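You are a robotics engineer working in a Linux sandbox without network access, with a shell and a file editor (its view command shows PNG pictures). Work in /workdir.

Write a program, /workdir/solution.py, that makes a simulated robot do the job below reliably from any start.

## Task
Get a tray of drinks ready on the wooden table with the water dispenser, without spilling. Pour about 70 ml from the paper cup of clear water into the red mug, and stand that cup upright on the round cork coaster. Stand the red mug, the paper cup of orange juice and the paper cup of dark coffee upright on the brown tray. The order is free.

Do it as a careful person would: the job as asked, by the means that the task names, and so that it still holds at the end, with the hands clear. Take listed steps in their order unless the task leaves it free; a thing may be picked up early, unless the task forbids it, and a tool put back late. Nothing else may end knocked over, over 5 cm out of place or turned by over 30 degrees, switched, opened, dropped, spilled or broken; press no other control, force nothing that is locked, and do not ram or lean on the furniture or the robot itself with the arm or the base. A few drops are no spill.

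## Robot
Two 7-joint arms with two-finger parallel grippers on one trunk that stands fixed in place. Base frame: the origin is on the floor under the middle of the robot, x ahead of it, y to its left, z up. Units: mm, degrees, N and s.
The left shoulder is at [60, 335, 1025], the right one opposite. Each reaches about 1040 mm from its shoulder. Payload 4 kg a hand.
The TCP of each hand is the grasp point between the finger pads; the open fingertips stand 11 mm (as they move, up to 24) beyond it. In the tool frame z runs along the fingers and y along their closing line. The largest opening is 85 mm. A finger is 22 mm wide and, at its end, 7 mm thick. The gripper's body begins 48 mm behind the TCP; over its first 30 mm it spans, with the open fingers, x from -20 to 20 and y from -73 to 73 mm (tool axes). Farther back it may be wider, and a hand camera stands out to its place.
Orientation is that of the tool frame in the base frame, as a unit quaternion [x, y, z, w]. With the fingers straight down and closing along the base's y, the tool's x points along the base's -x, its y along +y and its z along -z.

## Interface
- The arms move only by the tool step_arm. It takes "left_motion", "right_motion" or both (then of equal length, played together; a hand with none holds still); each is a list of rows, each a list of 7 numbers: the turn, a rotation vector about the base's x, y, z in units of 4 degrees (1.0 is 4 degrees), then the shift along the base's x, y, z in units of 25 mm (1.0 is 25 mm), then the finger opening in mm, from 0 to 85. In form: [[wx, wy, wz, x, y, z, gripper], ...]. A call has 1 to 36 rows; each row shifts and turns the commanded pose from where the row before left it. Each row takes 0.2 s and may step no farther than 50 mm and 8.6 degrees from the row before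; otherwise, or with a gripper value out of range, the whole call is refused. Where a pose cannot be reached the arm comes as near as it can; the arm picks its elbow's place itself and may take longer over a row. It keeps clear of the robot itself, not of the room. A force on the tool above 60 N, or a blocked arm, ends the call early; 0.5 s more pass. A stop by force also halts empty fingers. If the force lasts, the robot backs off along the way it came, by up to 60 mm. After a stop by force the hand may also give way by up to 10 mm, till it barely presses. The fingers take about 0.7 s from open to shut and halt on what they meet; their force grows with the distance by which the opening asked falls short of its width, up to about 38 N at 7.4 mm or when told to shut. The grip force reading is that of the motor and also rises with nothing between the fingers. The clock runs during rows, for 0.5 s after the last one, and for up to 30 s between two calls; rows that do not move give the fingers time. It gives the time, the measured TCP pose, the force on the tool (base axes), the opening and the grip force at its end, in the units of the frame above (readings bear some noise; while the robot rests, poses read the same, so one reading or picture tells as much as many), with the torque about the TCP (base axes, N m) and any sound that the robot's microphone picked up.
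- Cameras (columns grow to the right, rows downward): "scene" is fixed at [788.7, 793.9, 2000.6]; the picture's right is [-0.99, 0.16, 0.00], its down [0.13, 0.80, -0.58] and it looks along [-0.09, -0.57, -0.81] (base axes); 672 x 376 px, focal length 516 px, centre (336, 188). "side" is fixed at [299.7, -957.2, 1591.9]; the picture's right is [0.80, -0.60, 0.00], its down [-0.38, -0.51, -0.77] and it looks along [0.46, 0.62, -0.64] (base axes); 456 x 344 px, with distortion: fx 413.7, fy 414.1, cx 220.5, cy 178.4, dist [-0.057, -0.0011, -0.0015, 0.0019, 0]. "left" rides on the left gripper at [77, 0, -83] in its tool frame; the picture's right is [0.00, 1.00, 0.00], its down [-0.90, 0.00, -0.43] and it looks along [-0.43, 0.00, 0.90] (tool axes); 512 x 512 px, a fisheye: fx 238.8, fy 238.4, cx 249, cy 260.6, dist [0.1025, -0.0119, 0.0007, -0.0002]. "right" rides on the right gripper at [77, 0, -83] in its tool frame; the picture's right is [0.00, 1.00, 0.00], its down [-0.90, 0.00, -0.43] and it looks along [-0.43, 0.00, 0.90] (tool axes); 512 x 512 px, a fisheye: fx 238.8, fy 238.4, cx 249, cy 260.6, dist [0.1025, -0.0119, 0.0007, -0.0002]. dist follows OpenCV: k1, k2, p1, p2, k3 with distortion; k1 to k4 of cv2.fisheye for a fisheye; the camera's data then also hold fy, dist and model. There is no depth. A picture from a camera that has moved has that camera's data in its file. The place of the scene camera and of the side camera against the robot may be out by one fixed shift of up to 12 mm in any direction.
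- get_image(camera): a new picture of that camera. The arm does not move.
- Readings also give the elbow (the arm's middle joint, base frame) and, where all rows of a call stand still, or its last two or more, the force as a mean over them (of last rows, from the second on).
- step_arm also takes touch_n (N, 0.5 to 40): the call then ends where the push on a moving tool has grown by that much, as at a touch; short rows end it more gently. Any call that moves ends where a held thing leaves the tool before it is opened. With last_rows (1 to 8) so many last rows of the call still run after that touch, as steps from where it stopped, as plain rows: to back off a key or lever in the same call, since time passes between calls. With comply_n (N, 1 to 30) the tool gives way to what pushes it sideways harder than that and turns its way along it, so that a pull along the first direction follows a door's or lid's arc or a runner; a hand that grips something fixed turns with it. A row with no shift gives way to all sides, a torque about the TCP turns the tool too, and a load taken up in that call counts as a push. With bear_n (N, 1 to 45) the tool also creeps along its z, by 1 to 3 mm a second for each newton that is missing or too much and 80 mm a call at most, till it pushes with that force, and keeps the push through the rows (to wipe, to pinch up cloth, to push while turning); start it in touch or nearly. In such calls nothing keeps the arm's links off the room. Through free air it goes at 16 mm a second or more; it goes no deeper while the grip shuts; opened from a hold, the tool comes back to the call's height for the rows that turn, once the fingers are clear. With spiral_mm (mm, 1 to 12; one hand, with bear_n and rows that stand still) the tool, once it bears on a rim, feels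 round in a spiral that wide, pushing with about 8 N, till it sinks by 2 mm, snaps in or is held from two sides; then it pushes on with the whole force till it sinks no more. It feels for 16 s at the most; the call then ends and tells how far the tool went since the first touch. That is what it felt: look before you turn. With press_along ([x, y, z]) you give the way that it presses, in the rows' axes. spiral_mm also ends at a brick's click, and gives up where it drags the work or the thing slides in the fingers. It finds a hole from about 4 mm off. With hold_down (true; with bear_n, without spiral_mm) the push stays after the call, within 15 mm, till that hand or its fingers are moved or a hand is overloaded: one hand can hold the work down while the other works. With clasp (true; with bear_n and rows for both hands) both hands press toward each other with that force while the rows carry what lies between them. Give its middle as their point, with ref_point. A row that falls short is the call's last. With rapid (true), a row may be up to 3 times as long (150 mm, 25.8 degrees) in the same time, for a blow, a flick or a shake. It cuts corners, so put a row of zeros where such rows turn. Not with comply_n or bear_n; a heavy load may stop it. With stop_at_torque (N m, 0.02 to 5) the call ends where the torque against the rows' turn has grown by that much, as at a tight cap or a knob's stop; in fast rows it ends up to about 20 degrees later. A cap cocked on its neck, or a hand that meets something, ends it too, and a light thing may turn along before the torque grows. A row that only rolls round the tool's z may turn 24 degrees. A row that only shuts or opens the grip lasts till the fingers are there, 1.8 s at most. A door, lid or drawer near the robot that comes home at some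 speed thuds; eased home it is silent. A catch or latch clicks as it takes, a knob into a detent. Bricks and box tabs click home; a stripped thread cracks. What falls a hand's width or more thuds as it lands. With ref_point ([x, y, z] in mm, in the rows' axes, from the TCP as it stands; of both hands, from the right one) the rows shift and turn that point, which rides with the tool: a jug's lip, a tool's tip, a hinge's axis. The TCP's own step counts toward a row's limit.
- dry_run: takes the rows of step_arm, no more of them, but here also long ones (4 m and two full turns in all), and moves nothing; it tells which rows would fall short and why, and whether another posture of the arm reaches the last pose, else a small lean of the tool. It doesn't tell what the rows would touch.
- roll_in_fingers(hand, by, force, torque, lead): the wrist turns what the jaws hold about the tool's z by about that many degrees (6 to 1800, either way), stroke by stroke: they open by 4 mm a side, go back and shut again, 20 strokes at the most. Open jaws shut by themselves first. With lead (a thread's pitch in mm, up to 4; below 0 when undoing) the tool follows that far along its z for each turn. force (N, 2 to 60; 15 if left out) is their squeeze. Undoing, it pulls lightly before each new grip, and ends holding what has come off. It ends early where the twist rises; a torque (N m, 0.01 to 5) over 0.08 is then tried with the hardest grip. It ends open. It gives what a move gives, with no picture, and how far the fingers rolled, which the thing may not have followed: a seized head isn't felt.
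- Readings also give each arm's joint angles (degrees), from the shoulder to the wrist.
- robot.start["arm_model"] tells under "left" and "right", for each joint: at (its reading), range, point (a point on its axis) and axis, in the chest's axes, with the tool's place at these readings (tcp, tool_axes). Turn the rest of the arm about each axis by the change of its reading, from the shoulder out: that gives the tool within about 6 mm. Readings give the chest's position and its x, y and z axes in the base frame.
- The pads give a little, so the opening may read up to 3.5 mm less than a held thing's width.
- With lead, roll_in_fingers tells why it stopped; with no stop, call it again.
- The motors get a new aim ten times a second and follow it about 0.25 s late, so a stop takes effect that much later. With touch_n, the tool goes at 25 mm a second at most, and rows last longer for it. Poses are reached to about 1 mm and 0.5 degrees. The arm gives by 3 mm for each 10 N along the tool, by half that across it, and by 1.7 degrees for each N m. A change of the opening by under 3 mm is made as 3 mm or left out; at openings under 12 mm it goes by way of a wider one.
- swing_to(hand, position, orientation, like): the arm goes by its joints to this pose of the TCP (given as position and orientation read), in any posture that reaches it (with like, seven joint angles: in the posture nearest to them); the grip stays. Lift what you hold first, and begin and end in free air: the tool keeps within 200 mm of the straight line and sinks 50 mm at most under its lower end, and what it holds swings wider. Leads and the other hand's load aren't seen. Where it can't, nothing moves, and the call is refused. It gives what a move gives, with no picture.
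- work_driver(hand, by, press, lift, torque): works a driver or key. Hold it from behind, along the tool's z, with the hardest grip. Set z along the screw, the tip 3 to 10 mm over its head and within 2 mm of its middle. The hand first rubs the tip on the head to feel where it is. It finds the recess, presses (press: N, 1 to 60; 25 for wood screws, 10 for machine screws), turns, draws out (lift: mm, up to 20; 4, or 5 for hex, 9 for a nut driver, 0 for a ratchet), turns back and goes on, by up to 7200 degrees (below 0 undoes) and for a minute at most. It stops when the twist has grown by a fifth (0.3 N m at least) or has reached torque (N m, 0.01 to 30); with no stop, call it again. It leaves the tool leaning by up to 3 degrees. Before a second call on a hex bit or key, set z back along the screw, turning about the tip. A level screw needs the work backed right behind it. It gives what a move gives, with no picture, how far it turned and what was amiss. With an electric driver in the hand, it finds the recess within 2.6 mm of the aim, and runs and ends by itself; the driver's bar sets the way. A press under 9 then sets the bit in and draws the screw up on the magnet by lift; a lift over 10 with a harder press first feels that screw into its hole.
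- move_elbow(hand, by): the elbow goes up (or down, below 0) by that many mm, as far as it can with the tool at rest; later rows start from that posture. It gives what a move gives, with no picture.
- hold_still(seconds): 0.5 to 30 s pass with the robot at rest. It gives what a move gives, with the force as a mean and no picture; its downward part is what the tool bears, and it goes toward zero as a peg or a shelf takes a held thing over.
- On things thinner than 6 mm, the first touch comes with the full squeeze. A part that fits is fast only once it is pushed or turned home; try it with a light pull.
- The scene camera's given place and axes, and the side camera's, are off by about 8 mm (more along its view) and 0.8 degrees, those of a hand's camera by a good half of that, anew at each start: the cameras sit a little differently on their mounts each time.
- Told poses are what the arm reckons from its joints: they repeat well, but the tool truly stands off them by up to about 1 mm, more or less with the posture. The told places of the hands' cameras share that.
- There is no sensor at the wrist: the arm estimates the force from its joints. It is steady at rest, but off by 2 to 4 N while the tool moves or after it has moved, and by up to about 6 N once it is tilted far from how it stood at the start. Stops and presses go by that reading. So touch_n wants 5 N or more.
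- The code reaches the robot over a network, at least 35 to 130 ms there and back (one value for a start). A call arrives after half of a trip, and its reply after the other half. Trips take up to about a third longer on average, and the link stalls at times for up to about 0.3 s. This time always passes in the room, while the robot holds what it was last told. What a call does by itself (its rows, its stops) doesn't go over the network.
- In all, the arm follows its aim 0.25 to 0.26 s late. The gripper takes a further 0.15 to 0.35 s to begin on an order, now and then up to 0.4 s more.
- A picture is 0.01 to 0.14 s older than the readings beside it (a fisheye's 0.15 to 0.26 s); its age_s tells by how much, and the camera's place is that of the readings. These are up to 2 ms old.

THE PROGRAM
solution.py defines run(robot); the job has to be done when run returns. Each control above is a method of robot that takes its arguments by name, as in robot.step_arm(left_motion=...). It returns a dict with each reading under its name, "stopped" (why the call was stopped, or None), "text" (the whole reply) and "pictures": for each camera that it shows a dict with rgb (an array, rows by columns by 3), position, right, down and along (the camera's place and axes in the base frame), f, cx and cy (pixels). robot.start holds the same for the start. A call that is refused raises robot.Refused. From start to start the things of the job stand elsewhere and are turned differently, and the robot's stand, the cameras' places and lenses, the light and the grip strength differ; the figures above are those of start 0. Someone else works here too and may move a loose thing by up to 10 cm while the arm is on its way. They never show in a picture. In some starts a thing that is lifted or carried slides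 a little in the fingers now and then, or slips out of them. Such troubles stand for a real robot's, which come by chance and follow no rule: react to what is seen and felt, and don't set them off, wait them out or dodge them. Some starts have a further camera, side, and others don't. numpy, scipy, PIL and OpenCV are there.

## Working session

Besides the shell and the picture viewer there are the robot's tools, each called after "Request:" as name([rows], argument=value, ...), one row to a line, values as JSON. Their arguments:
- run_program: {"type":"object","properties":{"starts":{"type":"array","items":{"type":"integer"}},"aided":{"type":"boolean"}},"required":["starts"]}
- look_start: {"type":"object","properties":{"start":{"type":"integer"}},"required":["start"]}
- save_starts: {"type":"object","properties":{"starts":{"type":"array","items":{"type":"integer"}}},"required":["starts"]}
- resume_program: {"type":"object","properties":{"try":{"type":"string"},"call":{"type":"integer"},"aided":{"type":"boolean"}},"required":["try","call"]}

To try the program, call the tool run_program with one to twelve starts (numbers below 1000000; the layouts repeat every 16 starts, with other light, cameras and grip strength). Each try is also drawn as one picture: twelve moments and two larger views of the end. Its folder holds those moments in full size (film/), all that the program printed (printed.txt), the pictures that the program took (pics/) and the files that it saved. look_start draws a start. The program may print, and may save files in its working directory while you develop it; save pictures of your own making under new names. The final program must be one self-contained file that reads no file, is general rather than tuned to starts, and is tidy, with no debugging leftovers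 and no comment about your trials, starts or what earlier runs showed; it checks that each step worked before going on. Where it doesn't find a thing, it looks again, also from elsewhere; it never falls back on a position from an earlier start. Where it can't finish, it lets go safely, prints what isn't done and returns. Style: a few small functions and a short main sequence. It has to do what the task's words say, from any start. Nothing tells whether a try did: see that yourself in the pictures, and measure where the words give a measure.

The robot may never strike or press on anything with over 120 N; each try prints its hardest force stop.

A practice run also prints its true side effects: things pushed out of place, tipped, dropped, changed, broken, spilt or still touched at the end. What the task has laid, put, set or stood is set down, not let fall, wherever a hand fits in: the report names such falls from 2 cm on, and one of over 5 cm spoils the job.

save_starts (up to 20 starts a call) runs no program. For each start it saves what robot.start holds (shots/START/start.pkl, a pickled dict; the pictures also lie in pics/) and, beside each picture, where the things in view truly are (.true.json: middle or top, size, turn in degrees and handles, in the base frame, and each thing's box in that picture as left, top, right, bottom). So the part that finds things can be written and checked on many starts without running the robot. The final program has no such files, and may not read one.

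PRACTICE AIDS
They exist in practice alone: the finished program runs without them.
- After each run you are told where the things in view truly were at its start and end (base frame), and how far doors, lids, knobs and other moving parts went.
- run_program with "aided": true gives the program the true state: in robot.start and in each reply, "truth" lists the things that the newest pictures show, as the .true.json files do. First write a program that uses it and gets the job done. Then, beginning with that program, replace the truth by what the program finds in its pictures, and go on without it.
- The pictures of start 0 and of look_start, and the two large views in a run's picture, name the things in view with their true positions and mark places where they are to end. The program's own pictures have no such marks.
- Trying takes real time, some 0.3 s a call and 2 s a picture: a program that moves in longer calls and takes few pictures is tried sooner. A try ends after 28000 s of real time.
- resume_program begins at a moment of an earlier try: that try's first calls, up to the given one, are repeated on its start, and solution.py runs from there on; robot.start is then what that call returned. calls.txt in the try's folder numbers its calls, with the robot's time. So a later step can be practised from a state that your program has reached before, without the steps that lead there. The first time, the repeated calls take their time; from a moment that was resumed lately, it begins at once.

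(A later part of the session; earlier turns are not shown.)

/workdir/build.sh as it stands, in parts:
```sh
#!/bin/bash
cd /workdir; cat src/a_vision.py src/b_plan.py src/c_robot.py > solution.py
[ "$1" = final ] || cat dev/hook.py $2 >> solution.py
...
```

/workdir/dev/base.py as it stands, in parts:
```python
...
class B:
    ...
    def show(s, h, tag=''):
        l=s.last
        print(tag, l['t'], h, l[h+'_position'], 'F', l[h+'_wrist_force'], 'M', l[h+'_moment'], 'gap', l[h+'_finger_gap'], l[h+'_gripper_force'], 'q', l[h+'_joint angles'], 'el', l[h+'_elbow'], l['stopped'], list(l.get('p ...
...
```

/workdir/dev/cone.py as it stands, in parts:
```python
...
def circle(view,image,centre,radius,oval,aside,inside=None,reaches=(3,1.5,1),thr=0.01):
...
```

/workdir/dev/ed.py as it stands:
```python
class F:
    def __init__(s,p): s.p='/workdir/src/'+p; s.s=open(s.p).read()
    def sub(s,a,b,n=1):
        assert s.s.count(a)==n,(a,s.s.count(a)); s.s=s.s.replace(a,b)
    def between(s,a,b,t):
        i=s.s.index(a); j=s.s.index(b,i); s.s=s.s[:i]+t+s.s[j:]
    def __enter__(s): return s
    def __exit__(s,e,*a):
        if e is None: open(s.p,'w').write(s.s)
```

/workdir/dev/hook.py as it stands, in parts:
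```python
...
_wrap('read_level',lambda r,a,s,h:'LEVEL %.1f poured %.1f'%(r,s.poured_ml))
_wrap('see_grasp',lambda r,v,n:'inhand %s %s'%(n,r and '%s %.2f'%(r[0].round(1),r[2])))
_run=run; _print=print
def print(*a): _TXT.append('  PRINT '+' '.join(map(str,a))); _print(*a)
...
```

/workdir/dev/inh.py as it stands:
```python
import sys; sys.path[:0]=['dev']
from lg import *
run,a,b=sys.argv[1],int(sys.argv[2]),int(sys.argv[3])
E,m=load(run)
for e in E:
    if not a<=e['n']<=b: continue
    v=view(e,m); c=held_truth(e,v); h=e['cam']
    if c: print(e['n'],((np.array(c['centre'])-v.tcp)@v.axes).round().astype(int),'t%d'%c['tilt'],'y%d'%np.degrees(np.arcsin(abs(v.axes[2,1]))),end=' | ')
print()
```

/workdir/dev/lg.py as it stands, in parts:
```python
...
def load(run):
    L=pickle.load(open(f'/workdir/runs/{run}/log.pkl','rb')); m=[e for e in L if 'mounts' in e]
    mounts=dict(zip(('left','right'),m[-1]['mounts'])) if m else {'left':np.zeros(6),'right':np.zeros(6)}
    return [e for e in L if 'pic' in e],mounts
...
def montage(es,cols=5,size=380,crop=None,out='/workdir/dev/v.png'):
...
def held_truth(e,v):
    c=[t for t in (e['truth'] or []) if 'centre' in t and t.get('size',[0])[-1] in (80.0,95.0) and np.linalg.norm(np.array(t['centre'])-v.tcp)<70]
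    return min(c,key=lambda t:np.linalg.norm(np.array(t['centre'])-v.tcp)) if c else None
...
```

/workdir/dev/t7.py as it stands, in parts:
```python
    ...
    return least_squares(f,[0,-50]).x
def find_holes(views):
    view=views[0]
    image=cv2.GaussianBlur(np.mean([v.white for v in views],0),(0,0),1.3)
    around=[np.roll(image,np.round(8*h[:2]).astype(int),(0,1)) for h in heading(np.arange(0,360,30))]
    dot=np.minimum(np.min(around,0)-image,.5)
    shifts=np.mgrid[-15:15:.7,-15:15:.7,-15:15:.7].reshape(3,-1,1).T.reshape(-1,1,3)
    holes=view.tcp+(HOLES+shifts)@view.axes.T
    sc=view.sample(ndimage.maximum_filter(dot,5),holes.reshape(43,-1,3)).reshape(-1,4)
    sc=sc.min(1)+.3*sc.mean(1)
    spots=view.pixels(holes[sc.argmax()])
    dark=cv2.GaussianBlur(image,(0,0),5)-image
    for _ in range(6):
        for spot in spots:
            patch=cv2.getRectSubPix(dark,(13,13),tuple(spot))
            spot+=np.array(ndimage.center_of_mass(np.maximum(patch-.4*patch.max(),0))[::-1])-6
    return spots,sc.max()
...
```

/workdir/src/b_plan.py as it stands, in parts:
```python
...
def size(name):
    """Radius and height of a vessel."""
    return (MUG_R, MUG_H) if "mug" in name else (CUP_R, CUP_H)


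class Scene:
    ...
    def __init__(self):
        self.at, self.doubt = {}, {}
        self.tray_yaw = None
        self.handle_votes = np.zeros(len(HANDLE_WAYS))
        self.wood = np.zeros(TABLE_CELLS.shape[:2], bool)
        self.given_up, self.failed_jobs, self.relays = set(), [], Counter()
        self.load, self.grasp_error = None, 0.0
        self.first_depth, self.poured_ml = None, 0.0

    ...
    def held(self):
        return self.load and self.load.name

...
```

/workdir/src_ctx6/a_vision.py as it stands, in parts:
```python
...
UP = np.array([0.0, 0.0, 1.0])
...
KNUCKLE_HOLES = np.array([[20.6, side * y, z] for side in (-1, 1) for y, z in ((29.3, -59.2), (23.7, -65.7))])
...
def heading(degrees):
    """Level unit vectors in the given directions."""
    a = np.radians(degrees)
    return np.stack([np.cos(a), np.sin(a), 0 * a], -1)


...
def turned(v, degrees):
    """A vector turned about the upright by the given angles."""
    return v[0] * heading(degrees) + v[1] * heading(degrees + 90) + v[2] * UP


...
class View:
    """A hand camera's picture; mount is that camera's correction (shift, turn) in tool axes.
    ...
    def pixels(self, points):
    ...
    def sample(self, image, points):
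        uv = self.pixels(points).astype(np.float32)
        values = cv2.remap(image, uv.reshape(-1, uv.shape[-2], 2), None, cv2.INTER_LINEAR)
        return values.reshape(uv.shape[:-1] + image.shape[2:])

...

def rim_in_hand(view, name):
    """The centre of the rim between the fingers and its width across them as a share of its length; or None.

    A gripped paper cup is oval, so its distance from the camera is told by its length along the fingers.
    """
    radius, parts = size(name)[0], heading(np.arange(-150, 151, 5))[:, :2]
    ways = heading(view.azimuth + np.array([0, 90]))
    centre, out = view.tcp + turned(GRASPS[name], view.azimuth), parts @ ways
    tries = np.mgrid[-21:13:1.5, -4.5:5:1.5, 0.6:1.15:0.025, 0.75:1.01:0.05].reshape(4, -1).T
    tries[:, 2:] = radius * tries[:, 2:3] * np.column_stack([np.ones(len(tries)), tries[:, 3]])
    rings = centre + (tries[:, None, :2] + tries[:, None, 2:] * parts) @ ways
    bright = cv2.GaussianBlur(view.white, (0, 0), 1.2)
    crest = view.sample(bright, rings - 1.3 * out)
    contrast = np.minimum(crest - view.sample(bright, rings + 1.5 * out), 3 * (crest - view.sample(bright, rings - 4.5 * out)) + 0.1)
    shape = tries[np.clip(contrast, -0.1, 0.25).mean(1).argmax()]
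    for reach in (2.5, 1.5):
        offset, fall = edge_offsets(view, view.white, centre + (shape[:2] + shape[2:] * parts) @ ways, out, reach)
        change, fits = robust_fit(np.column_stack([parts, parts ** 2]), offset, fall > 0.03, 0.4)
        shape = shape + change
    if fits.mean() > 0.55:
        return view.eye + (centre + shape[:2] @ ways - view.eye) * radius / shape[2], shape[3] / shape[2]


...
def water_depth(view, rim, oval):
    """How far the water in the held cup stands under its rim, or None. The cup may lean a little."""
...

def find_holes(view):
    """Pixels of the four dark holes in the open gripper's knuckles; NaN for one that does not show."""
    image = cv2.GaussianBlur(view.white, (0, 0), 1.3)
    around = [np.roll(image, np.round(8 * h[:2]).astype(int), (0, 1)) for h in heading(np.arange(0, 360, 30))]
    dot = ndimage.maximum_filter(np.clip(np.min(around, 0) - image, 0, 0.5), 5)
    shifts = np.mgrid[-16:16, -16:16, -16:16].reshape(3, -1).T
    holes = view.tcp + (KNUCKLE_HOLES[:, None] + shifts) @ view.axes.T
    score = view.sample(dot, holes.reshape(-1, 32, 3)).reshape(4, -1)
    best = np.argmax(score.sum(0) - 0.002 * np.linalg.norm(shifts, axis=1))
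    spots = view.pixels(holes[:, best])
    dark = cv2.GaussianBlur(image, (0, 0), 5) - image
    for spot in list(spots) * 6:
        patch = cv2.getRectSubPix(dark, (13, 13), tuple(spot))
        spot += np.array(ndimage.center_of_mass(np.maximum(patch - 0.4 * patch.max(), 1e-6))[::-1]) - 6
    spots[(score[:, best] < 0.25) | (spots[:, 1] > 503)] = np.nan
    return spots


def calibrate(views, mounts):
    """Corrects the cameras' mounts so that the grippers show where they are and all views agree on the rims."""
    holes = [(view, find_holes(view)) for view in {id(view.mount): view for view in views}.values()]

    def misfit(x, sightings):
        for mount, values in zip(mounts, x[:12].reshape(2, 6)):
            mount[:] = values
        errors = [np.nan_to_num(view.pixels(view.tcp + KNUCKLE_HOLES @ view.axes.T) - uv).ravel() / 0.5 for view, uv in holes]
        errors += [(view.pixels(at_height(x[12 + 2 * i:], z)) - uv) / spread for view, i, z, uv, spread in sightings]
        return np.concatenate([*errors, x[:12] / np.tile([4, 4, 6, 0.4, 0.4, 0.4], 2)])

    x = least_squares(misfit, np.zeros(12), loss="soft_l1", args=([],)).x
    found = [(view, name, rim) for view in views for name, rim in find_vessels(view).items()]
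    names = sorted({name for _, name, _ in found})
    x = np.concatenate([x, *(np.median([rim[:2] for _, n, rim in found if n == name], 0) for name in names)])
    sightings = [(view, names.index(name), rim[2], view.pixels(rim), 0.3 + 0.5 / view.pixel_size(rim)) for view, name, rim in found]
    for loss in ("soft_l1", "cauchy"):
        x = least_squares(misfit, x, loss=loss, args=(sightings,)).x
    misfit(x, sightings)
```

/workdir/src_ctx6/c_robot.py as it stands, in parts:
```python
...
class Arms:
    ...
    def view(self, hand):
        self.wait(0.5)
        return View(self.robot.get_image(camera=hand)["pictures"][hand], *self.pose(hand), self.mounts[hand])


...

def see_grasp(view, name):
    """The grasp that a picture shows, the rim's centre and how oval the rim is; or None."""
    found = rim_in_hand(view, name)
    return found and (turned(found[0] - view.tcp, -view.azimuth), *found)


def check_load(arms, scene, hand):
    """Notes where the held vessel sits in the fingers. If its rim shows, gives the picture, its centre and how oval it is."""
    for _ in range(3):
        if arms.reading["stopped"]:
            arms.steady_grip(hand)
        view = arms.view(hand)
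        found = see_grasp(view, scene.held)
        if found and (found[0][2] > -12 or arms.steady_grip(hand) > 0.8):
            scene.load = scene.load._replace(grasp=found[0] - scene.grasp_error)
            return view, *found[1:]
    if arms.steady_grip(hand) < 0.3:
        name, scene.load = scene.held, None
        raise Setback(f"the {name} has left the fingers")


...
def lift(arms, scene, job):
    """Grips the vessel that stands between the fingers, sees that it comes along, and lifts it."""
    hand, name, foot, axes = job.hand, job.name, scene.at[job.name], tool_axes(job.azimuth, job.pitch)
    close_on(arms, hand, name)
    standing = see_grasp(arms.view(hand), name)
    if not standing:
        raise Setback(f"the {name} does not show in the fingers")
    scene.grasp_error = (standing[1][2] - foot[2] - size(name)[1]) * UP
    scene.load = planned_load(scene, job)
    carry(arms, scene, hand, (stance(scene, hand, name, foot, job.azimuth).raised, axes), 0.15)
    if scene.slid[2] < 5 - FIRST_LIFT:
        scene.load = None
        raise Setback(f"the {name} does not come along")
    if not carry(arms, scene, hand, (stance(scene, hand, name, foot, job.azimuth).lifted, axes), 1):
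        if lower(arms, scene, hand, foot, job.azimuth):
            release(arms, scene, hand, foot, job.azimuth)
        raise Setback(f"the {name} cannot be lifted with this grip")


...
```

```bash
cd /workdir && cat > dev/lean1.py <<'E'
import sys,pickle; sys.path[:0]=['dev']
from lg import *
D=pickle.load(open('/tmp/held.pkl','rb')); R=[]
for x in D:
    v=View(x['pic'],x['tcp'],x['axes'],x['mount']); name=x['info'][0]
    if abs(v.axes[2,1])>.03: continue
    f=rim_in_hand(v,name)
    if not f: continue
    t=x['truth']; tr=turned(np.array(t['centre'])-v.tcp,-v.azimuth)
    R.append(dict(run=x['run'],n=x['n'],name=name,p=x['info'][1],job=x['info'][2],tips=x['info'][3],first=x['first'],eye=turned(v.eye-v.tcp,-v.azimuth),g=turned(f[0]-v.tcp,-v.azimuth),o=f[1],tr=tr,tilt=t['tilt'],depth=water_depth(v,*f) if name=='water' else None,gap=x['gap']))
pickle.dump(R,open('/tmp/held2.pkl','wb'))
E
time python3 dev/lean1.py; cat > dev/lean2.py <<'E'
import sys,pickle,numpy as np,collections
R=pickle.load(open('/tmp/held2.pkl','rb')); B=collections.defaultdict(list)
for r in R:
    tz=r['tr'][2]+40*np.cos(np.radians(r['tilt']))
    if r['first']: o0=r['o']; e0=r['g'][2]-tz; key=(r['run'],r['job'])
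    if r['first'] or key!=(r['run'],r['job']): continue
    gw=r['eye']+(r['g']-r['eye'])*o0/r['o']
    B[('water' if r['name']=='water' else 'cup',r['p'],min(r['tilt']//3*3,9))].append((r['g'][2]-tz-e0,gw[2]-tz-e0,r['o']-o0))
for k in sorted(B):
    a=np.array(B[k]); print(k,len(a),'length %.1f+-%.1f  width %.1f+-%.1f [%.0f %.0f] do %.3f'%(a[:,0].mean(),a[:,0].std(),a[:,1].mean(),a[:,1].std(),a[:,1].min(),a[:,1].max(),a[:,2].mean()))
E
python3 dev/lean2.py
```

```text
('cup', 20, 0) 21 length -0.1+-0.7  width -0.0+-0.5 [-1 1] do 0.001
('cup', 30, 0) 98 length -0.0+-0.8  width -0.3+-1.2 [-7 4] do -0.002
('cup', 30, 3) 16 length -1.1+-1.8  width -1.8+-2.8 [-8 2] do -0.003
('cup', 30, 6) 11 length -18.5+-27.7  width -14.6+-26.3 [-83 -2] do 0.034
('cup', 30, 9) 1 length 5.9+-0.0  width 2.2+-0.0 [2 2] do -0.046
('cup', 40, 0) 211 length 0.2+-0.7  width -0.4+-0.8 [-3 1] do -0.005
('cup', 40, 3) 47 length -0.9+-0.7  width -0.7+-0.8 [-3 0] do 0.002
('cup', 40, 6) 32 length -1.9+-0.9  width -0.9+-0.7 [-3 0] do 0.010
('cup', 40, 9) 3 length -3.7+-0.4  width -0.9+-0.3 [-1 -1] do 0.025
('cup', 50, 0) 32 length 0.6+-0.7  width -0.3+-0.9 [-5 1] do -0.008
('cup', 60, 0) 21 length 1.3+-1.3  width -0.5+-0.8 [-2 1] do -0.016
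('water', 30, 0) 64 length -0.1+-1.0  width -0.2+-0.5 [-1 1] do -0.001
('water', 30, 3) 13 length -3.3+-1.0  width -0.2+-0.4 [-1 0] do 0.039
('water', 30, 6) 13 length -7.0+-1.0  width -0.8+-0.4 [-1 -0] do 0.073
('water', 40, 0) 162 length -0.1+-0.6  width -0.1+-0.4 [-1 1] do -0.001
('water', 40, 3) 38 length -2.0+-0.9  width -0.3+-0.6 [-1 1] do 0.019
('water', 40, 6) 25 length -3.9+-0.9  width 0.2+-0.8 [-1 2] do 0.045
('water', 50, 0) 54 length -0.1+-0.4  width -0.3+-1.1 [-8 1] do -0.002
('water', 50, 3) 14 length -0.4+-0.6  width 0.4+-0.5 [-1 1] do 0.008
('water', 50, 6) 5 length -1.4+-0.5  width -0.5+-0.3 [-1 -0] do 0.009
('water', 50, 9) 5 length -3.1+-0.4  width -0.1+-0.7 [-1 1] do 0.029
real	5m24.208s
user	4m47.806s
sys	0m37.993s
```

```bash
cd /workdir && cat > dev/lean3.py <<'E'
import sys,pickle,collections; sys.path[:0]=['dev']
from lg import *
D={(x['run'],x['n']):x for x in pickle.load(open('/tmp/held.pkl','rb'))}; R=pickle.load(open('/tmp/held2.pkl','rb')); G=collections.defaultdict(list)
for r in R:
    tz=r['tr'][2]+40*np.cos(np.radians(r['tilt']))
    if r['first']: o0=r['o']; e0=r['g'][2]-tz; key=(r['run'],r['job'])
    if key!=(r['run'],r['job']): continue
    gw=r['eye']+(r['g']-r['eye'])*o0/r['o']
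    if abs(gw[2]-tz-e0)>4: print('OUT',r['run'],r['n'],r['name'],r['g'].round(),round(r['o'],2),round(o0,2),r['tr'].round(),r['tilt'],r['gap'])
    if r['name']=='water': G[key+(r['tips'],)].append((r,gw,o0))
for k,g in G.items():
    t=[r['tilt'] for r,_,_ in g]
    if max(t)<4: continue
    out=[]; seen=collections.Counter()
    for r,gw,o0 in g:
        seen[r['tilt']]+=1
        if seen[r['tilt']]>2: continue
        x=D[r['run'],r['n']]; v=View(x['pic'],x['tcp'],x['axes'],x['mount']); d=water_depth(v,v.tcp+turned(gw,v.azimuth),o0)
        out.append('t%d %.1f>%.1f'%(r['tilt'],r['depth'] or 0,d or 0))
    print(k[0][:3],k[0][9:],'p%d'%g[0][0]['p'],'tips',k[2],' | '.join(out))
E
time python3 dev/lean3.py
```

```text
OUT 030_start201 183 coffee [ 5. -1. -9.] 0.89 0.93 [  4.  -1. -48.] 2 60.8
OUT 030_start201 186 coffee [  6.  -1. -10.] 0.89 0.93 [  4.  -1. -48.] 2 60.8
OUT 030_start201 194 coffee [ 4. -1. -9.] 0.87 0.93 [  4.  -3. -50.] 4 60.8
OUT 030_start201 197 coffee [ 4. -1. -9.] 0.86 0.93 [  4.  -2. -50.] 4 60.8
OUT 030_start201 200 coffee [ 4. -1. -8.] 0.87 0.93 [  4.  -2. -47.] 4 61.1
OUT 030_start206 44 water [ 7. -0. 17.] 0.87 0.93 [  8.  -0. -19.] 0 56.8
OUT 031_start301 91 juice [-4. -0. 31.] 0.98 0.92 [-4.  0. -8.] 2 63.2
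OUT 031_start301 98 juice [ 18. -10. -30.] 0.93 0.92 [ 1. -1. 15.] 7 60.0
OUT 031_start301 109 juice [ 10.  -8. -20.] 1.06 0.92 [-1.  0. 12.] 7 60.0
OUT 032_start307 392 juice [-4. -1.  4.] 0.88 0.93 [ -5.  -1. -34.] 0 59.7
028 14 p50 tips 2 t2 59.4>59.4 | t2 58.8>58.9 | t5 58.2>58.3 | t5 57.9>58.1 | t3 58.2>58.3
028 5 p40 tips 1 t5 50.8>50.8 | t5 50.6>50.7
028 5 p40 tips 2 t5 56.2>56.1 | t5 56.1>56.0 | t6 56.5>56.7
028 9 p40 tips 1 t4 49.8>49.8 | t4 49.6>49.7
028 9 p40 tips 2 t4 54.1>54.1 | t4 54.0>53.8 | t3 53.6>53.6
029 100 p40 tips 1 t4 51.3>51.1 | t4 51.1>51.1
029 100 p40 tips 2 t5 54.1>53.5 | t5 53.8>53.4
029 100 p40 tips 3 t6 55.3>54.9 | t6 55.1>54.2 | t5 55.8>54.9 | t5 54.4>54.3
029 104 p40 tips 3 t6 55.8>55.5 | t6 55.5>55.4 | t8 55.8>55.2 | t8 55.6>54.6
029 114 p50 tips 1 t4 43.5>43.9 | t4 43.3>43.8
029 114 p50 tips 2 t4 57.4>57.4 | t4 57.4>57.4 | t2 56.9>57.0
029 115 p40 tips 1 t5 48.5>48.6 | t5 48.4>48.6
029 115 p40 tips 2 t4 53.6>53.7 | t4 53.3>53.5 | t7 52.8>53.0
030 205 p40 tips 1 t7 55.0>55.1 | t7 54.6>54.8
030 205 p40 tips 2 t8 59.5>58.6 | t8 59.5>58.5 | t7 57.9>58.2 | t7 57.7>58.2
030 206 p50 tips 0 t0 32.3>32.3 | t4 32.1>32.1 | t7 31.7>31.8 | t7 31.7>31.8
030 206 p50 tips 1 t10 56.5>56.7 | t10 56.0>56.5
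030 206 p50 tips 2 t7 57.8>58.0 | t7 57.7>57.8 | t11 55.1>55.8 | t11 55.0>55.8
030 215 p40 tips 1 t5 41.3>41.6 | t5 41.1>41.4
030 215 p40 tips 2 t5 45.9>46.2 | t5 45.7>46.0
030 215 p40 tips 3 t5 49.2>49.4 | t5 49.0>49.2 | t8 49.4>48.6 | t8 48.7>48.6
033 329 p40 tips 2 t6 51.7>51.6 | t6 51.7>51.6
040 334 p30 tips 1 t7 54.5>53.0 | t7 54.2>52.5
040 334 p30 tips 2 t7 59.5>57.7 | t7 59.3>57.4
040 402 p30 tips 0 t0 32.9>32.9 | t0 32.5>32.5 | t7 35.5>33.7
040 402 p30 tips 1 t7 61.1>57.4 | t7 61.1>56.9
040 409 p30 tips 1 t5 47.6>46.4 | t5 47.6>46.4
040 409 p30 tips 2 t5 49.6>48.7 | t5 49.5>48.5
040 415 p30 tips 2 t2 48.0>47.4 | t2 47.9>47.4 | t3 48.3>47.7 | t5 49.1>47.3 | t5 48.5>47.3
real	0m12.778s
user	0m9.678s
sys	0m2.298s
```

```bash
cd /workdir && python3 - <<'E'
import sys; sys.path.insert(0,'dev')
from ed import F
with F('a_vision.py') as f:
    f.sub('def rim_in_hand(view, name):','def rim_in_hand(view, name, oval=np.inf):')
    f.sub('''    A gripped paper cup is oval, so its distance from the camera is told by its length along the fingers.
''','''    A gripped paper cup is oval, so its distance from the camera is told by its length along the fingers.
    One that shows rounder than it is known to be is leaning; then its width tells the distance.
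''')
    f.sub('''        return view.eye + (centre + shape[:2] @ ways - view.eye) * radius / shape[2], shape[3] / shape[2]
''','''        oval = min(oval, shape[3] / shape[2])
        return view.eye + (centre + shape[:2] @ ways - view.eye) * radius * oval / shape[3], oval
''')
with F('b_plan.py') as f:
    f.sub("self.load, self.grasp_error = None, 0.0","self.load, self.grasp_error, self.oval = None, 0.0, 1.0")
with F('c_robot.py') as f:
    f.sub("def see_grasp(view, name):","def see_grasp(view, name, oval=np.inf):")
    f.sub("found = rim_in_hand(view, name)\n","found = rim_in_hand(view, name, oval)\n")
    f.sub("found = see_grasp(view, scene.held)","found = see_grasp(view, scene.held, scene.oval)")
    f.sub("    scene.grasp_error = (standing[1][2] - foot[2] - size(name)[1]) * UP\n","    scene.grasp_error, scene.oval = (standing[1][2] - foot[2] - size(name)[1]) * UP, standing[2]\n")
E
sed -i "s/_wrap('see_grasp',lambda r,v,n:/_wrap('see_grasp',lambda r,v,n,*a:/" dev/hook.py; ./build.sh dev
python3 dev/cl.py 030_start201 165 205 | cut -c1-1800; python3 dev/cl.py 040_start409 78 92 | cut -c1-700
```

```text
1339 solution.py
inhand coffee [-0.3 0.1 20.6] 1.01 | 166 t273.4 grip[860,161,809] g70.5/0.0 | 167 t274.6 grip[860,162,810] g61.6/2.6 | h 61.1/2.5,61.1/2.4,61.1/1.7,61.1/2.1,61.1/2.5 | inhand coffee [ 0.5 -0.3 19.1] 0.93 | 174 t282.1 carry[842,150,823] g60.8/2.2 | h 60.8/1.2 | inhand coffee [ 1.5 -0.5 19.3] 0.91 | 177 t285.1 carry[841,150,853] g60.8/1.9 | STOP 3 (right hand) LEFT | h 60.8/1.5,60.8/1.9,60.8/1.6,60.8/1.2,60.8/2.3 | inhand coffee [ 5.3 -1.4 -9.4] 0.89 | 184 t292.9 carry[841,150,935] g60.8/1.7 | h 60.8/1.4 | inhand coffee [ 5.6 -1.3 -9.8] 0.89 | 188 t298.2 travel[598,-250,990] g60.8/1.8 | h 60.8/1.3 | note juice[ 746.3 -571.5 754. ] tray[ 675.4 -520.2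 754. ] handle 60 | 192 t303.1 travel[645,-539,968] g60.8/1.2 | h 60.8/1.8 | inhand coffee [ 3.9 -1.3 -8.8] 0.87 | 195 t306.9 lower[646,-539,856] g60.8/1.3 | h 60.8/1.4 | inhand coffee [ 4.1 -1. -9. ] 0.86 | 198 t309.7 lower[645,-539,844] g61.1/2.8 | h 61.1/2.3 | inhand coffee [ 4.4 -1. -7.6] 0.87 | 201 t312.5 grip[645,-539,842] g84.8/0.0 | 202 t314.5 release[590,-529,896] g84.8/0.1 | note coffee[ 646.7 -544.6 754. ] juice[ 746.3 -571.5 754. ] tray[ 678.4 -524.2 754. ] handle 60 | 205 t317.7 release[591,-530,966] g84.8/0.1
78 t141.6 approach[733,54,865] g85.1/0.0 | note coffee[847. 157.6 750. ] water[793.6 64.2 750. ] handle 60 | 81 t145.8 approach[786,63,793] g85.1/0.0 | inhand water [10.4 0.1 31.1] 0.99 | 84 t148.6 grip[785,63,794] g66.5/0.0 | 85 t149.9 grip[785,63,794] g56.8/2.0 | h 56.8/1.6,56.8/1.2,56.8/1.4,56.8/1.2 | 90 t155.7 grip[785,63,794] g65.5/0.1 | 91 t156.9 grip[785,63,794] g56.4/2.3
```

```bash
cd /workdir && python3 dev/inh.py 040_start409 75 150; cat > dev/mnt.py <<'E'
import sys,glob; sys.path[:0]=['dev']
from lg import *
for d in sorted(sum((glob.glob('runs/%s*'%p) for p in sys.argv[1:]),[])):
    E,m=load(d[5:]); out=[]
    for h in ('left','right'):
        errs=[]
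        for e in E:
            if e['cam']==h and 'approach' in ' '.join(e['stack']) and not any('look' in s for s in e['stack']):
                v=view(e,m); c=held_truth(e,v)
                if c and c['size'][-1]==80:
                    name='water' if c['foot_top_z'][1]-v.tcp[2]>29 else 'juice'; f=rim_in_hand(v,name)
                    if f: errs.append(turned(f[0]-np.array(c['centre'])-40*UP,-v.azimuth))
        out.append('%s %s'%(h[0],np.mean(errs,0).round().astype(int) if errs else '-'))
    print(d[5:8],d[14:],*out,end=' | ')
E
python3 dev/mnt.py 028 029 030 031 032 033 040; python3 - <<'E'
import sys; sys.path[:0]=['/workdir/dev']
from lg import *
E,m=load('040_start409'); print(m)
for e in E[:6]: print(e['cam'],find_holes(view(e,m)).round().tolist())
E
```

```text
83 [ 7  0 19] t0 y0 | 97 [ 7  0 20] t0 y0 | 100 [ 7  0 19] t0 y0 | 103 [ 7  1 20] t0 y0 | 105 [ 7  0 20] t0 y0 | 107 [ 7  1 20] t0 y0 | 111 [ 5  0 20] t3 y0 | 116 [ 5  0 20] t31 y25 | 123 [ 5  0 20] t5 y0 | 125 [ 5  0 20] t5 y0 | 128 [ 5  0 20] t40 y33 | 135 [ 5  0 20] t5 y0 | 137 [ 5  0 20] t5 y0 | 141 [ 6  1 21] t5 y0 | 145 [ 6  0 21] t5 y0 | 148 [ 6  1 20] t5 y0 | 
028 1 l [ 0  0 -1] r [ 1  0 -2] | 028 14 l [ 0 -1 -2] r [ 0  2 -1] | 028 5 l [ 0 -1  0] r [ 1  0 -2] | 028 9 l - r [-1 -3 -1] | 029 100 l [ 1  0 -1] r - | 029 102 l [-1  0 -1] r [ 1 -2 -1] | 029 104 l [ 0  0 -1] r [-1 -1 -2] | 029 107 l [ 1  0 -1] r - | 029 111 l - r [ 0  0 -1] | 029 112 l [ 0  0 -2] r [ 0 -1 -2] | 029 114 l - r [ 0 -1  0] | 029 115 l [-1  1 -2] r [-1  0 -1] | 030 0 l [ 0 -1 -1] r [ 1  0 -2] | 030 201 l - r [ 0 -1  0] | 030 202 l [ 0  1 -2] r [-1  1 -1] | 030 205 l [-1  0 -1] r [ 0  0 -2] | 030 206 l [-1  0 -2] r [-1 -2 -2] | 030 215 l [1 1 0] r [ 2  1 -3] | 031 301 l [ 0  0 -1] r [-1  2 -1] | 031 306 l [0 0 0] r [-1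  0 -1] | 031 307 l [ 0 -1 -2] r [1 0 0] | 032 301 l [ 1  1 -2] r [ 0  1 -1] | 032 307 l [ 1 -1 -3] r [ 1  0 -1] | 032 312 l [ 1  0 -1] r [ 0 -1 -2] | 033 323 l [ 0 -1 -1] r [ 1 -2 -1] | 033 329 l - r [-1 -1 -1] | 033 334 l [ 1 -1 -2] r [ 1  1 -2] | 040 334 l [ 1  0 -1] r [ 1  1 -2] | 040 402 l [0 2 1] r [-1 -1  2] | 040 407 l [0 0 1] r [-1  0 -1] | 040 409 l - r [-9  0 -5] | 040 410 l [ 1  0 -2] r [-2  1 -1] | 040 415 l [1 0 0] r [-1  0 -2] | {'left': array([-1.9,  0.8, -4.9, -0.2, -0.2,  0.4]), 'right': array([-11.7,   2.5,   8.3,  -0.4,   0.8,   0.3])}
left [[130.0, 415.0], [144.0, 442.0], [368.0, 413.0], [354.0, 441.0]]
left [[130.0, 415.0], [144.0, 442.0], [367.0, 412.0], [354.0, 440.0]]
right [[nan, nan], [98.0, 484.0], [nan, nan], [386.0, 485.0]]
right [[nan, nan], [97.0, 483.0], [nan, nan], [386.0, 485.0]]
right [[nan, nan], [97.0, 483.0], [nan, nan], [386.0, 485.0]]
right [[118.0, 436.0], [134.0, 479.0], [460.0, 406.0], [nan, nan]]
```

```bash
cd /workdir && python3 - <<'E'
import sys; sys.path[:0]=['/workdir/dev']
from lg import *
E,m=load('040_start409'); es=[E[1],E[2],E[5]]
for e in es:
    e['pic']['rgb']=e['pic']['rgb'].copy()
    for uv in find_holes(view(e,m)):
        if np.isfinite(uv).all(): cv2.circle(e['pic']['rgb'],tuple(uv.round().astype(int).tolist()),9,(0,255,0),1)
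montage(es,cols=1,size=768,crop=(0,340,512,512))
E
```

```text
(no output)
```

View /workdir/dev/v.png

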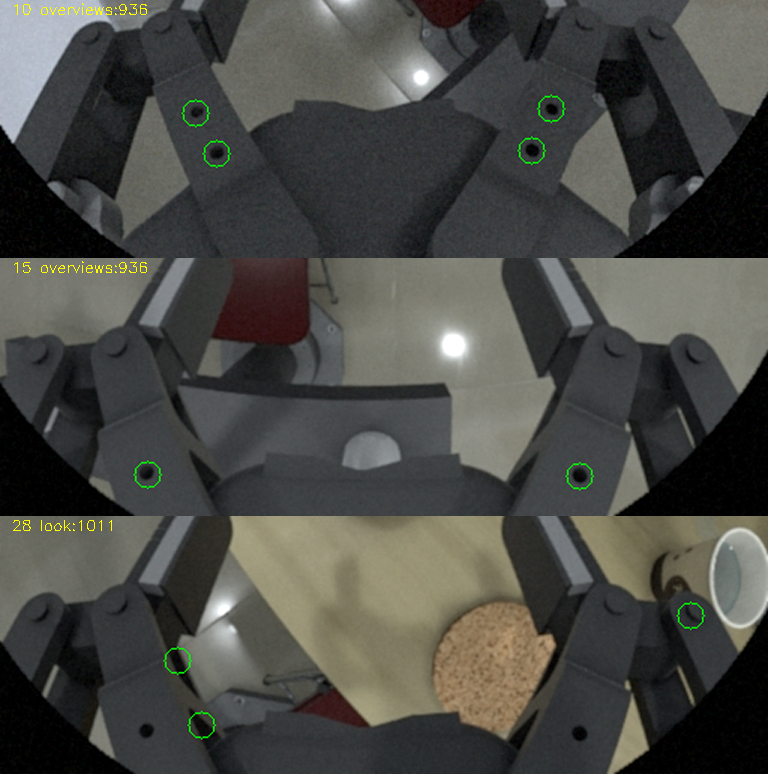

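```bash
cd /workdir && cp src/a_vision.py /tmp/a_old.py && python3 - <<'E'
import sys; sys.path.insert(0,'dev')
from ed import F
with F('a_vision.py') as f:
    f.sub('''def find_holes(view):
    """Pixels of the four dark holes in the open gripper's knuckles; NaN for one that does not show."""
    image = cv2.GaussianBlur(view.white, (0, 0), 1.3)
''','''def find_holes(views):
    """Pixels of the four dark holes in the open gripper's knuckles, from one hand's pictures; NaN for one that does not show."""
    view, image = views[0], cv2.GaussianBlur(np.mean([view.white for view in views], 0), (0, 0), 1.3)
''')
    f.sub('''    score = view.sample(dot, holes.reshape(-1, 32, 3)).reshape(4, -1)
''','''    score = np.where(view.pixels(holes)[..., 1] > 505, 0.15, view.sample(dot, holes.reshape(-1, 32, 3)).reshape(4, -1))
''')
    f.sub('''    holes = [(view, find_holes(view)) for view in {id(view.mount): view for view in views}.values()]
''','''    by_hand = [[view for view in views if view.mount is mount] for mount in mounts]
    holes = [(own[0], find_holes(own)) for own in by_hand]
''')
E
cat > dev/cal2.py <<'E'
import sys,glob; sys.path[:0]=['dev']
from lg import *
for d in sorted(sum((glob.glob('runs/%s*'%p) for p in sys.argv[1:]),[])):
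    E,m=load(d[5:]); new={h:np.zeros(6) for h in m}
    V=[view(e,new) for e in E[:5]]; calibrate(V,list(new.values()))
    n=[np.isfinite(find_holes([v for v in V if v.mount is new[h]])[:,0]).sum() for h in m]
    dd=max(abs(new[h]-m[h])[:3].max() for h in m)
    if dd>.7 or min(n)<4: print(d,n,'%.1f'%dd,new['left'],new['right'])
E
time python3 dev/cal2.py 028 029 030 031 032 033 040; ls shots | wc -l
```

```text
runs/028_start1 [np.int64(4), np.int64(4)] 0.9 [-0.5  3.9  7.4 -0.5  0.1  0.4] [-2.1  1.8 -3.1  0.4  0.   0.5]
runs/028_start5 [np.int64(4), np.int64(4)] 0.9 [-0.3 -2.3  3.4 -0.2 -0.5 -0.1] [  5.7   2.4 -10.1   0.2   0.2  -0.3]
runs/029_start100 [np.int64(4), np.int64(4)] 0.8 [-4.2  2.3 -7.8 -0.  -0.1 -0.3] [-0.2 -0.6 -1.  -0.2 -0.4 -0.2]
runs/029_start102 [np.int64(4), np.int64(4)] 0.9 [ 0.7  0.6  1.4 -0.7  0.4  0.2] [ 0.1  2.6  0.2  0.4 -0.5  0.2]
runs/029_start111 [np.int64(4), np.int64(4)] 1.1 [10.  -2.  -7.5 -0.1 -0.1  0.1] [ 3.   0.6 -2.4  0.1  0.1 -0.1]
runs/029_start112 [np.int64(4), np.int64(4)] 0.9 [ 2.7 -1.6 -5.9 -0.   0.2  0.3] [-1.5 -0.2 -2.5 -0.  -0.5 -0.3]
runs/029_start115 [np.int64(4), np.int64(4)] 0.8 [ 1.3 -0.8 -5.7 -0.1 -0.4 -0.3] [ 0.5  0.5  2.3  0.3  0.2 -0.4]
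runs/030_start0 [np.int64(4), np.int64(4)] 1.3 [-0.7  2.7 -3.3  0.6 -0.3  0.3] [ 1.3  2.8 -3.2 -0.4  0.4 -0.2]
runs/030_start201 [np.int64(4), np.int64(4)] 0.8 [ 3.3  0.1 -6.7  0.1 -0.1  0. ] [ 0.4  0.9 -5.2  0.  -0.3  0.1]
runs/030_start202 [np.int64(4), np.int64(4)] 1.1 [ 2.7  2.  -2.9  0.1  0.2  0.2] [-0.2 -3.4 -0.1  0.5 -0.  -0.2]
runs/030_start205 [np.int64(4), np.int64(4)] 1.1 [ 2.9 -2.3  3.7  0.3 -0.4 -0.1] [-2.   0.8 -3.1  0.7 -0.5  0.1]
runs/030_start206 [np.int64(4), np.int64(4)] 1.1 [ 5.8 -5.  -5.1 -0.1 -0.5  0.3] [-1.2 -3.9  4.5  0.2 -0.3 -0.2]
runs/030_start215 [np.int64(4), np.int64(4)] 0.9 [-3.1  2.9  0.1  0.1  0.  -0.2] [  0.9   2.9 -11.2   0.5   0.1   0.4]
runs/031_start301 [np.int64(4), np.int64(4)] 1.1 [ 0.2  0.4 -1.6 -0.2  0.1 -0.1] [-2.3 -3.  -0.2 -0.4 -0.7  0.2]
runs/031_start306 [np.int64(4), np.int64(4)] 0.8 [ 5.1 -1.3  2.8  0.2  0.1  0.1] [ 1.4  1.8 -3.  -0.  -0.1  0.1]
runs/031_start307 [np.int64(4), np.int64(4)] 1.2 [-2.7  1.2 -2.5  0.6 -0.7  0. ] [-2.3 -0.7  5.8  0.4 -0.2  0.2]
runs/032_start301 [np.int64(4), np.int64(4)] 0.9 [ 0.2  0.4 -1.6 -0.2  0.1 -0.1] [-2.3 -3.  -0.2 -0.4 -0.7  0.2]
runs/032_start307 [np.int64(4), np.int64(4)] 1.2 [-2.7  1.2 -2.5  0.6 -0.7  0. ] [-2.3 -0.7  5.8  0.4 -0.2  0.2]
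runs/033_start323 [np.int64(4), np.int64(4)] 1.4 [-3.2  0.7  0.1  0.1 -0.4 -0.3] [ 9.1  0.4 -4.8  0.   0.   0.4]
runs/033_start329 [np.int64(4), np.int64(4)] 1.0 [ 0.8 -3.3 -2.3 -0.3 -0.8  0. ] [ 1.2 -4.  -6.6  0.2 -0.4 -0.2]
runs/033_start334 [np.int64(4), np.int64(4)] 1.1 [ 1.5  3.2  0.8 -0.  -0.4  0.6] [ 2.8  2.9 -5.2  0.1 -0.4  0.3]
runs/040_start334 [np.int64(4), np.int64(4)] 1.3 [ 1.4  3.2  0.8  0.  -0.3  0.6] [ 2.8  3.  -5.1  0.  -0.4  0.3]
runs/040_start402 [np.int64(4), np.int64(4)] 1.0 [-2.6 -3.4 -7.4  0.  -0.1  0.2] [-1.6  1.1  5.6 -0.6 -0.1 -0.2]
runs/040_start407 [np.int64(4), np.int64(4)] 1.0 [-4.6 -4.9  3.8 -0.3 -0.1 -0.1] [-0.3 -4.6 -0.9  0.1 -0.6 -0.1]
runs/040_start409 [np.int64(4), np.int64(2)] 10.6 [-1.9  0.  -5.  -0.3 -0.2  0.4] [-1.1  2.2 13.  -0.4 -0.   0.1]
runs/040_start410 [np.int64(4), np.int64(4)] 1.1 [ 3.3 -2.2 -2.4 -0.2 -0.5 -0.3] [ 1.7  0.6  3.4 -0.3 -0.3  0.1]
runs/040_start415 [np.int64(4), np.int64(4)] 1.3 [  7.7   1.5 -12.6  -0.1  -0.3   0.2] [-0.7  1.4 -0.3 -0.2  0.2 -0. ]
16
real	0m59.332s
user	0m57.648s
sys	0m1.280s
```

Request:
save_starts(starts=[500,501,502,503,504,505,506,507,508,509,510,511,512,513,514,515,516,517,518,519])

```text
shots/500: start.pkl, pics/000_scene.true.json, pics/000_right.true.json, pics/000_left.true.json, pics/000_side.true.json
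shots/501: start.pkl, pics/000_scene.true.json, pics/000_right.true.json, pics/000_left.true.json, pics/000_side.true.json
shots/502: start.pkl, pics/000_scene.true.json, pics/000_right.true.json, pics/000_left.true.json, pics/000_side.true.json
shots/503: start.pkl, pics/000_scene.true.json, pics/000_right.true.json, pics/000_left.true.json, pics/000_side.true.json
shots/504: start.pkl, pics/000_scene.true.json, pics/000_right.true.json, pics/000_left.true.json, pics/000_side.true.json
shots/505: start.pkl, pics/000_scene.true.json, pics/000_right.true.json, pics/000_left.true.json, pics/000_side.true.json
shots/506: start.pkl, pics/000_scene.true.json, pics/000_right.true.json, pics/000_left.true.json, pics/000_side.true.json
shots/507: start.pkl, pics/000_scene.true.json, pics/000_right.true.json, pics/000_left.true.json, pics/000_side.true.json
shots/508: start.pkl, pics/000_scene.true.json, pics/000_right.true.json, pics/000_left.true.json, pics/000_side.true.json
shots/509: start.pkl, pics/000_scene.true.json, pics/000_right.true.json, pics/000_left.true.json, pics/000_side.true.json
shots/510: start.pkl, pics/000_scene.true.json, pics/000_right.true.json, pics/000_left.true.json, pics/000_side.true.json
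shots/511: start.pkl, pics/000_scene.true.json, pics/000_right.true.json, pics/000_left.true.json, pics/000_side.true.json
shots/512: start.pkl, pics/000_scene.true.json, pics/000_right.true.json, pics/000_left.true.json, pics/000_side.true.json
shots/513: start.pkl, pics/000_scene.true.json, pics/000_right.true.json, pics/000_left.true.json, pics/000_side.true.json
shots/514: start.pkl, pics/000_scene.true.json, pics/000_right.true.json, pics/000_left.true.json, pics/000_side.true.json
shots/515: start.pkl, pics/000_scene.true.json, pics/000_right.true.json, pics/000_left.true.json, pics/000_side.true.json
shots/516: start.pkl, pics/000_scene.true.json, pics/000_right.true.json, pics/000_left.true.json, pics/000_side.true.json
shots/517: start.pkl, pics/000_scene.true.json, pics/000_right.true.json, pics/000_left.true.json, pics/000_side.true.json
shots/518: start.pkl, pics/000_scene.true.json, pics/000_right.true.json, pics/000_left.true.json, pics/000_side.true.json
shots/519: start.pkl, pics/000_scene.true.json, pics/000_right.true.json, pics/000_left.true.json, pics/000_side.true.json
```

```bash
cd /workdir && python3 - <<'E'
import sys; sys.path.insert(0,'dev')
from ed import F
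with F('a_vision.py') as f:
    f.sub("np.mgrid[-16:16, -16:16, -16:16]","np.mgrid[-18:18, -14:14, -22:22]")
    f.sub("holes.reshape(-1, 32, 3)","holes.reshape(-1, 44, 3)")
E
cat > dev/cal3.py <<'E'
import sys,glob; sys.path[:0]=['dev']
from lg import *
A=[]
for d in sorted(sum((glob.glob('runs/%s*'%p) for p in sys.argv[1:]),[])):
    E,m=load(d[5:]); new={h:np.zeros(6) for h in m}
    V=[view(e,new) for e in E[:5]]; calibrate(V,list(new.values()))
    for e in E:
        if 'approach' in ' '.join(e['stack']) and not any('look' in s for s in e['stack']):
            row=[]
            for mm in (m,new):
                v=view(e,mm); c=held_truth(e,v)
                if c and c['size'][-1]==80:
                    f=rim_in_hand(v,'water' if c['foot_top_z'][1]-v.tcp[2]>29 else 'juice')
                    if f: row.append(turned(f[0]-np.array(c['centre'])-40*UP,-v.azimuth))
            if len(row)==2: A.append(row); print(d,row) if abs(np.array(row)).max()>4 else 0
A=np.array(A); print(len(A)); print('mean',A.mean(0),'std',A.std(0),'max',abs(A).max(0),sep='\n')
E
python3 dev/cal3.py 028 029 030 033 040 & cat > dev/cal4.py <<'E'
import sys,glob; sys.path[:0]=['dev']
from lg import *
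M=[];bad=[]
for d in sorted(glob.glob('shots/*'),key=lambda d:int(d[6:])):
    if not int(sys.argv[1])<=int(d[6:])<int(sys.argv[2]): continue
    s=pickle.load(open(d+'/start.pkl','rb'))
    for h in ('left','right'):
        mount=np.zeros(6); v=View(s['pictures'][h],np.array(s[h+'_position']),Rotation.from_quat(s[h+'_orientation']).as_matrix(),mount)
        uv=find_holes([v])
        def f(x): mount[:]=x; return np.concatenate([np.nan_to_num(v.pixels(v.tcp+KNUCKLE_HOLES@v.axes.T)-uv).ravel()/.5,x/[4,4,6,.4,.4,.4]])
        r=least_squares(f,np.zeros(6)); M.append(r.x); n=np.isfinite(uv[:,0]).sum()
        if n<4 or r.cost>7: print(d,h,n,'%.1f'%r.cost,r.x,uv.round().tolist())
print(len(M),np.mean(M,0),np.std(M,0),np.max(np.abs(M),0))
E
python3 dev/cal4.py 0 520; wait
```

```text
72 [ 0.6  0.1 -1.  -0.   0.  -0. ] [3.2 2.9 5.5 0.2 0.  0.1] [ 8.5  7.4 11.8  0.8  0.1  0.3]
runs/040_start402 [array([-1.4, -1.6,  5.8]), array([-1. , -0.8,  5.5])]
runs/040_start409 [array([-9.5, -0.2, -4.6]), array([-0.6, -0. ,  0.1])]
runs/040_start409 [array([-9.4,  0.3, -5. ]), array([-1. ,  0.6,  0.6])]
runs/040_start409 [array([-8.8,  0.4, -5.6]), array([-0.7,  0.7,  0.3])]
101
mean
[[-0.3 -0.3 -1.4]
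 [ 0.1 -0.1 -1.3]]
std
[[1.8 1.  1.4]
 [0.6 0.9 1.2]]
max
[[9.5 3.1 5.8]
 [1.7 2.7 5.5]]
```

Request:
save_starts(starts=[520,521,522,523,524,525,526,527,528,529,530,531,532,533,534,535,536,537,538,539])

```text
shots/520: start.pkl, pics/000_scene.true.json, pics/000_right.true.json, pics/000_left.true.json, pics/000_side.true.json
shots/521: start.pkl, pics/000_scene.true.json, pics/000_right.true.json, pics/000_left.true.json, pics/000_side.true.json
shots/522: start.pkl, pics/000_scene.true.json, pics/000_right.true.json, pics/000_left.true.json, pics/000_side.true.json
shots/523: start.pkl, pics/000_scene.true.json, pics/000_right.true.json, pics/000_left.true.json, pics/000_side.true.json
shots/524: start.pkl, pics/000_scene.true.json, pics/000_right.true.json, pics/000_left.true.json, pics/000_side.true.json
shots/525: start.pkl, pics/000_scene.true.json, pics/000_right.true.json, pics/000_left.true.json, pics/000_side.true.json
shots/526: start.pkl, pics/000_scene.true.json, pics/000_right.true.json, pics/000_left.true.json, pics/000_side.true.json
shots/527: start.pkl, pics/000_scene.true.json, pics/000_right.true.json, pics/000_left.true.json, pics/000_side.true.json
shots/528: start.pkl, pics/000_scene.true.json, pics/000_right.true.json, pics/000_left.true.json, pics/000_side.true.json
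shots/529: start.pkl, pics/000_scene.true.json, pics/000_right.true.json, pics/000_left.true.json, pics/000_side.true.json
shots/530: start.pkl, pics/000_scene.true.json, pics/000_right.true.json, pics/000_left.true.json, pics/000_side.true.json
shots/531: start.pkl, pics/000_scene.true.json, pics/000_right.true.json, pics/000_left.true.json, pics/000_side.true.json
shots/532: start.pkl, pics/000_scene.true.json, pics/000_right.true.json, pics/000_left.true.json, pics/000_side.true.json
shots/533: start.pkl, pics/000_scene.true.json, pics/000_right.true.json, pics/000_left.true.json, pics/000_side.true.json
shots/534: start.pkl, pics/000_scene.true.json, pics/000_right.true.json, pics/000_left.true.json, pics/000_side.true.json
shots/535: start.pkl, pics/000_scene.true.json, pics/000_right.true.json, pics/000_left.true.json, pics/000_side.true.json
shots/536: start.pkl, pics/000_scene.true.json, pics/000_right.true.json, pics/000_left.true.json, pics/000_side.true.json
shots/537: start.pkl, pics/000_scene.true.json, pics/000_right.true.json, pics/000_left.true.json, pics/000_side.true.json
shots/538: start.pkl, pics/000_scene.true.json, pics/000_right.true.json, pics/000_left.true.json, pics/000_side.true.json
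shots/539: start.pkl, pics/000_scene.true.json, pics/000_right.true.json, pics/000_left.true.json, pics/000_side.true.json
```

Request:
save_starts(starts=[540,541,542,543,544,545,546,547,548,549,550,551,552,553,554,555,556,557,558,409])

```text
shots/540: start.pkl, pics/000_scene.true.json, pics/000_right.true.json, pics/000_left.true.json, pics/000_side.true.json
shots/541: start.pkl, pics/000_scene.true.json, pics/000_right.true.json, pics/000_left.true.json, pics/000_side.true.json
shots/542: start.pkl, pics/000_scene.true.json, pics/000_right.true.json, pics/000_left.true.json, pics/000_side.true.json
shots/543: start.pkl, pics/000_scene.true.json, pics/000_right.true.json, pics/000_left.true.json, pics/000_side.true.json
shots/544: start.pkl, pics/000_scene.true.json, pics/000_right.true.json, pics/000_left.true.json, pics/000_side.true.json
shots/545: start.pkl, pics/000_scene.true.json, pics/000_right.true.json, pics/000_left.true.json, pics/000_side.true.json
shots/546: start.pkl, pics/000_scene.true.json, pics/000_right.true.json, pics/000_left.true.json, pics/000_side.true.json
shots/547: start.pkl, pics/000_scene.true.json, pics/000_right.true.json, pics/000_left.true.json, pics/000_side.true.json
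shots/548: start.pkl, pics/000_scene.true.json, pics/000_right.true.json, pics/000_left.true.json, pics/000_side.true.json
shots/549: start.pkl, pics/000_scene.true.json, pics/000_right.true.json, pics/000_left.true.json, pics/000_side.true.json
shots/550: start.pkl, pics/000_scene.true.json, pics/000_right.true.json, pics/000_left.true.json, pics/000_side.true.json
shots/551: start.pkl, pics/000_scene.true.json, pics/000_right.true.json, pics/000_left.true.json, pics/000_side.true.json
shots/552: start.pkl, pics/000_scene.true.json, pics/000_right.true.json, pics/000_left.true.json, pics/000_side.true.json
shots/553: start.pkl, pics/000_scene.true.json, pics/000_right.true.json, pics/000_left.true.json, pics/000_side.true.json
shots/554: start.pkl, pics/000_scene.true.json, pics/000_right.true.json, pics/000_left.true.json, pics/000_side.true.json
shots/555: start.pkl, pics/000_scene.true.json, pics/000_right.true.json, pics/000_left.true.json, pics/000_side.true.json
shots/556: start.pkl, pics/000_scene.true.json, pics/000_right.true.json, pics/000_left.true.json, pics/000_side.true.json
shots/557: start.pkl, pics/000_scene.true.json, pics/000_right.true.json, pics/000_left.true.json, pics/000_side.true.json
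shots/558: start.pkl, pics/000_scene.true.json, pics/000_right.true.json, pics/000_left.true.json, pics/000_side.true.json
shots/409: start.pkl, pics/000_scene.true.json, pics/000_right.true.json, pics/000_left.true.json, pics/000_side.true.json
```

```bash
cd /workdir && python3 dev/cal4.py 409 410; python3 dev/cal4.py 520 600
```

```text
shots/409 right 3 66.1 [-12.3   2.3  -0.7   0.9  -0.7   0.7] [[101.0, 394.0], [nan, nan], [384.0, 395.0], [369.0, 436.0]]
2 [-6.   1.2 -2.2  0.2 -0.4  0.4] [6.3 1.1 1.5 0.7 0.3 0.3] [12.3  2.3  3.7  0.9  0.7  0.7]
shots/536 right 3 1.7 [ 0.3  2.2  9.4  0.2  0.  -0.1] [[101.0, 465.0], [115.0, 499.0], [374.0, 471.0], [nan, nan]]
shots/545 right 3 2.2 [-3.5 -1.4  9.8  0.3 -0.   0.1] [[114.0, 467.0], [nan, nan], [399.0, 465.0], [384.0, 501.0]]
78 [ 0.4 -0.2 -0.7  0.   0.  -0. ] [3.7 2.6 4.8 0.3 0.  0.1] [ 9.5  6.2 11.5  0.7  0.1  0.3]
```

```bash
cd /workdir && cat > dev/cal5.py <<'E'
import sys,glob; sys.path[:0]=['dev']
from lg import *
S=[];O=[]
for d in sorted(glob.glob('shots/*'),key=lambda d:int(d[6:])):
    s=pickle.load(open(d+'/start.pkl','rb'))
    for h in ('left','right'):
        v=View(s['pictures'][h],np.array(s[h+'_position']),Rotation.from_quat(s[h+'_orientation']).as_matrix(),np.zeros(6))
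        image=cv2.GaussianBlur(v.white,(0,0),1.3)
        around = [np.roll(image, np.round(8 * k[:2]).astype(int), (0, 1)) for k in heading(np.arange(0, 360, 30))]
        dot = ndimage.maximum_filter(np.min(around, 0) - image, 5); uv=find_holes([v])
        val=[dot[int(round(y)),int(round(x))] for x,y in uv if np.isfinite(x)]
        if d=='shots/409' and h=='right': print(np.round(val,2).tolist(),dot[484,98],dot[485,386]); continue
        S+=val
        for x,y in uv:
            if np.isfinite(x): dot[int(y)-8:int(y)+9,int(x)-8:int(x)+9]=0
        O.append(dot[350:505,70:440].max())
print(np.percentile(S,[0,1,5,25,50,75,100]).round(2).tolist(),np.percentile(O,[5,25,50,75,95,100]).round(2).tolist())
E
python3 dev/cal5.py
```

```text
[0.3700000047683716, 0.6200000047683716, 0.46000000834465027] 1.2380949 1.2357949
[0.57, 0.84, 0.97, 1.13, 1.24, 1.35, 1.65] [0.5, 0.58, 0.64, 0.76, 0.94, 1.53]
```

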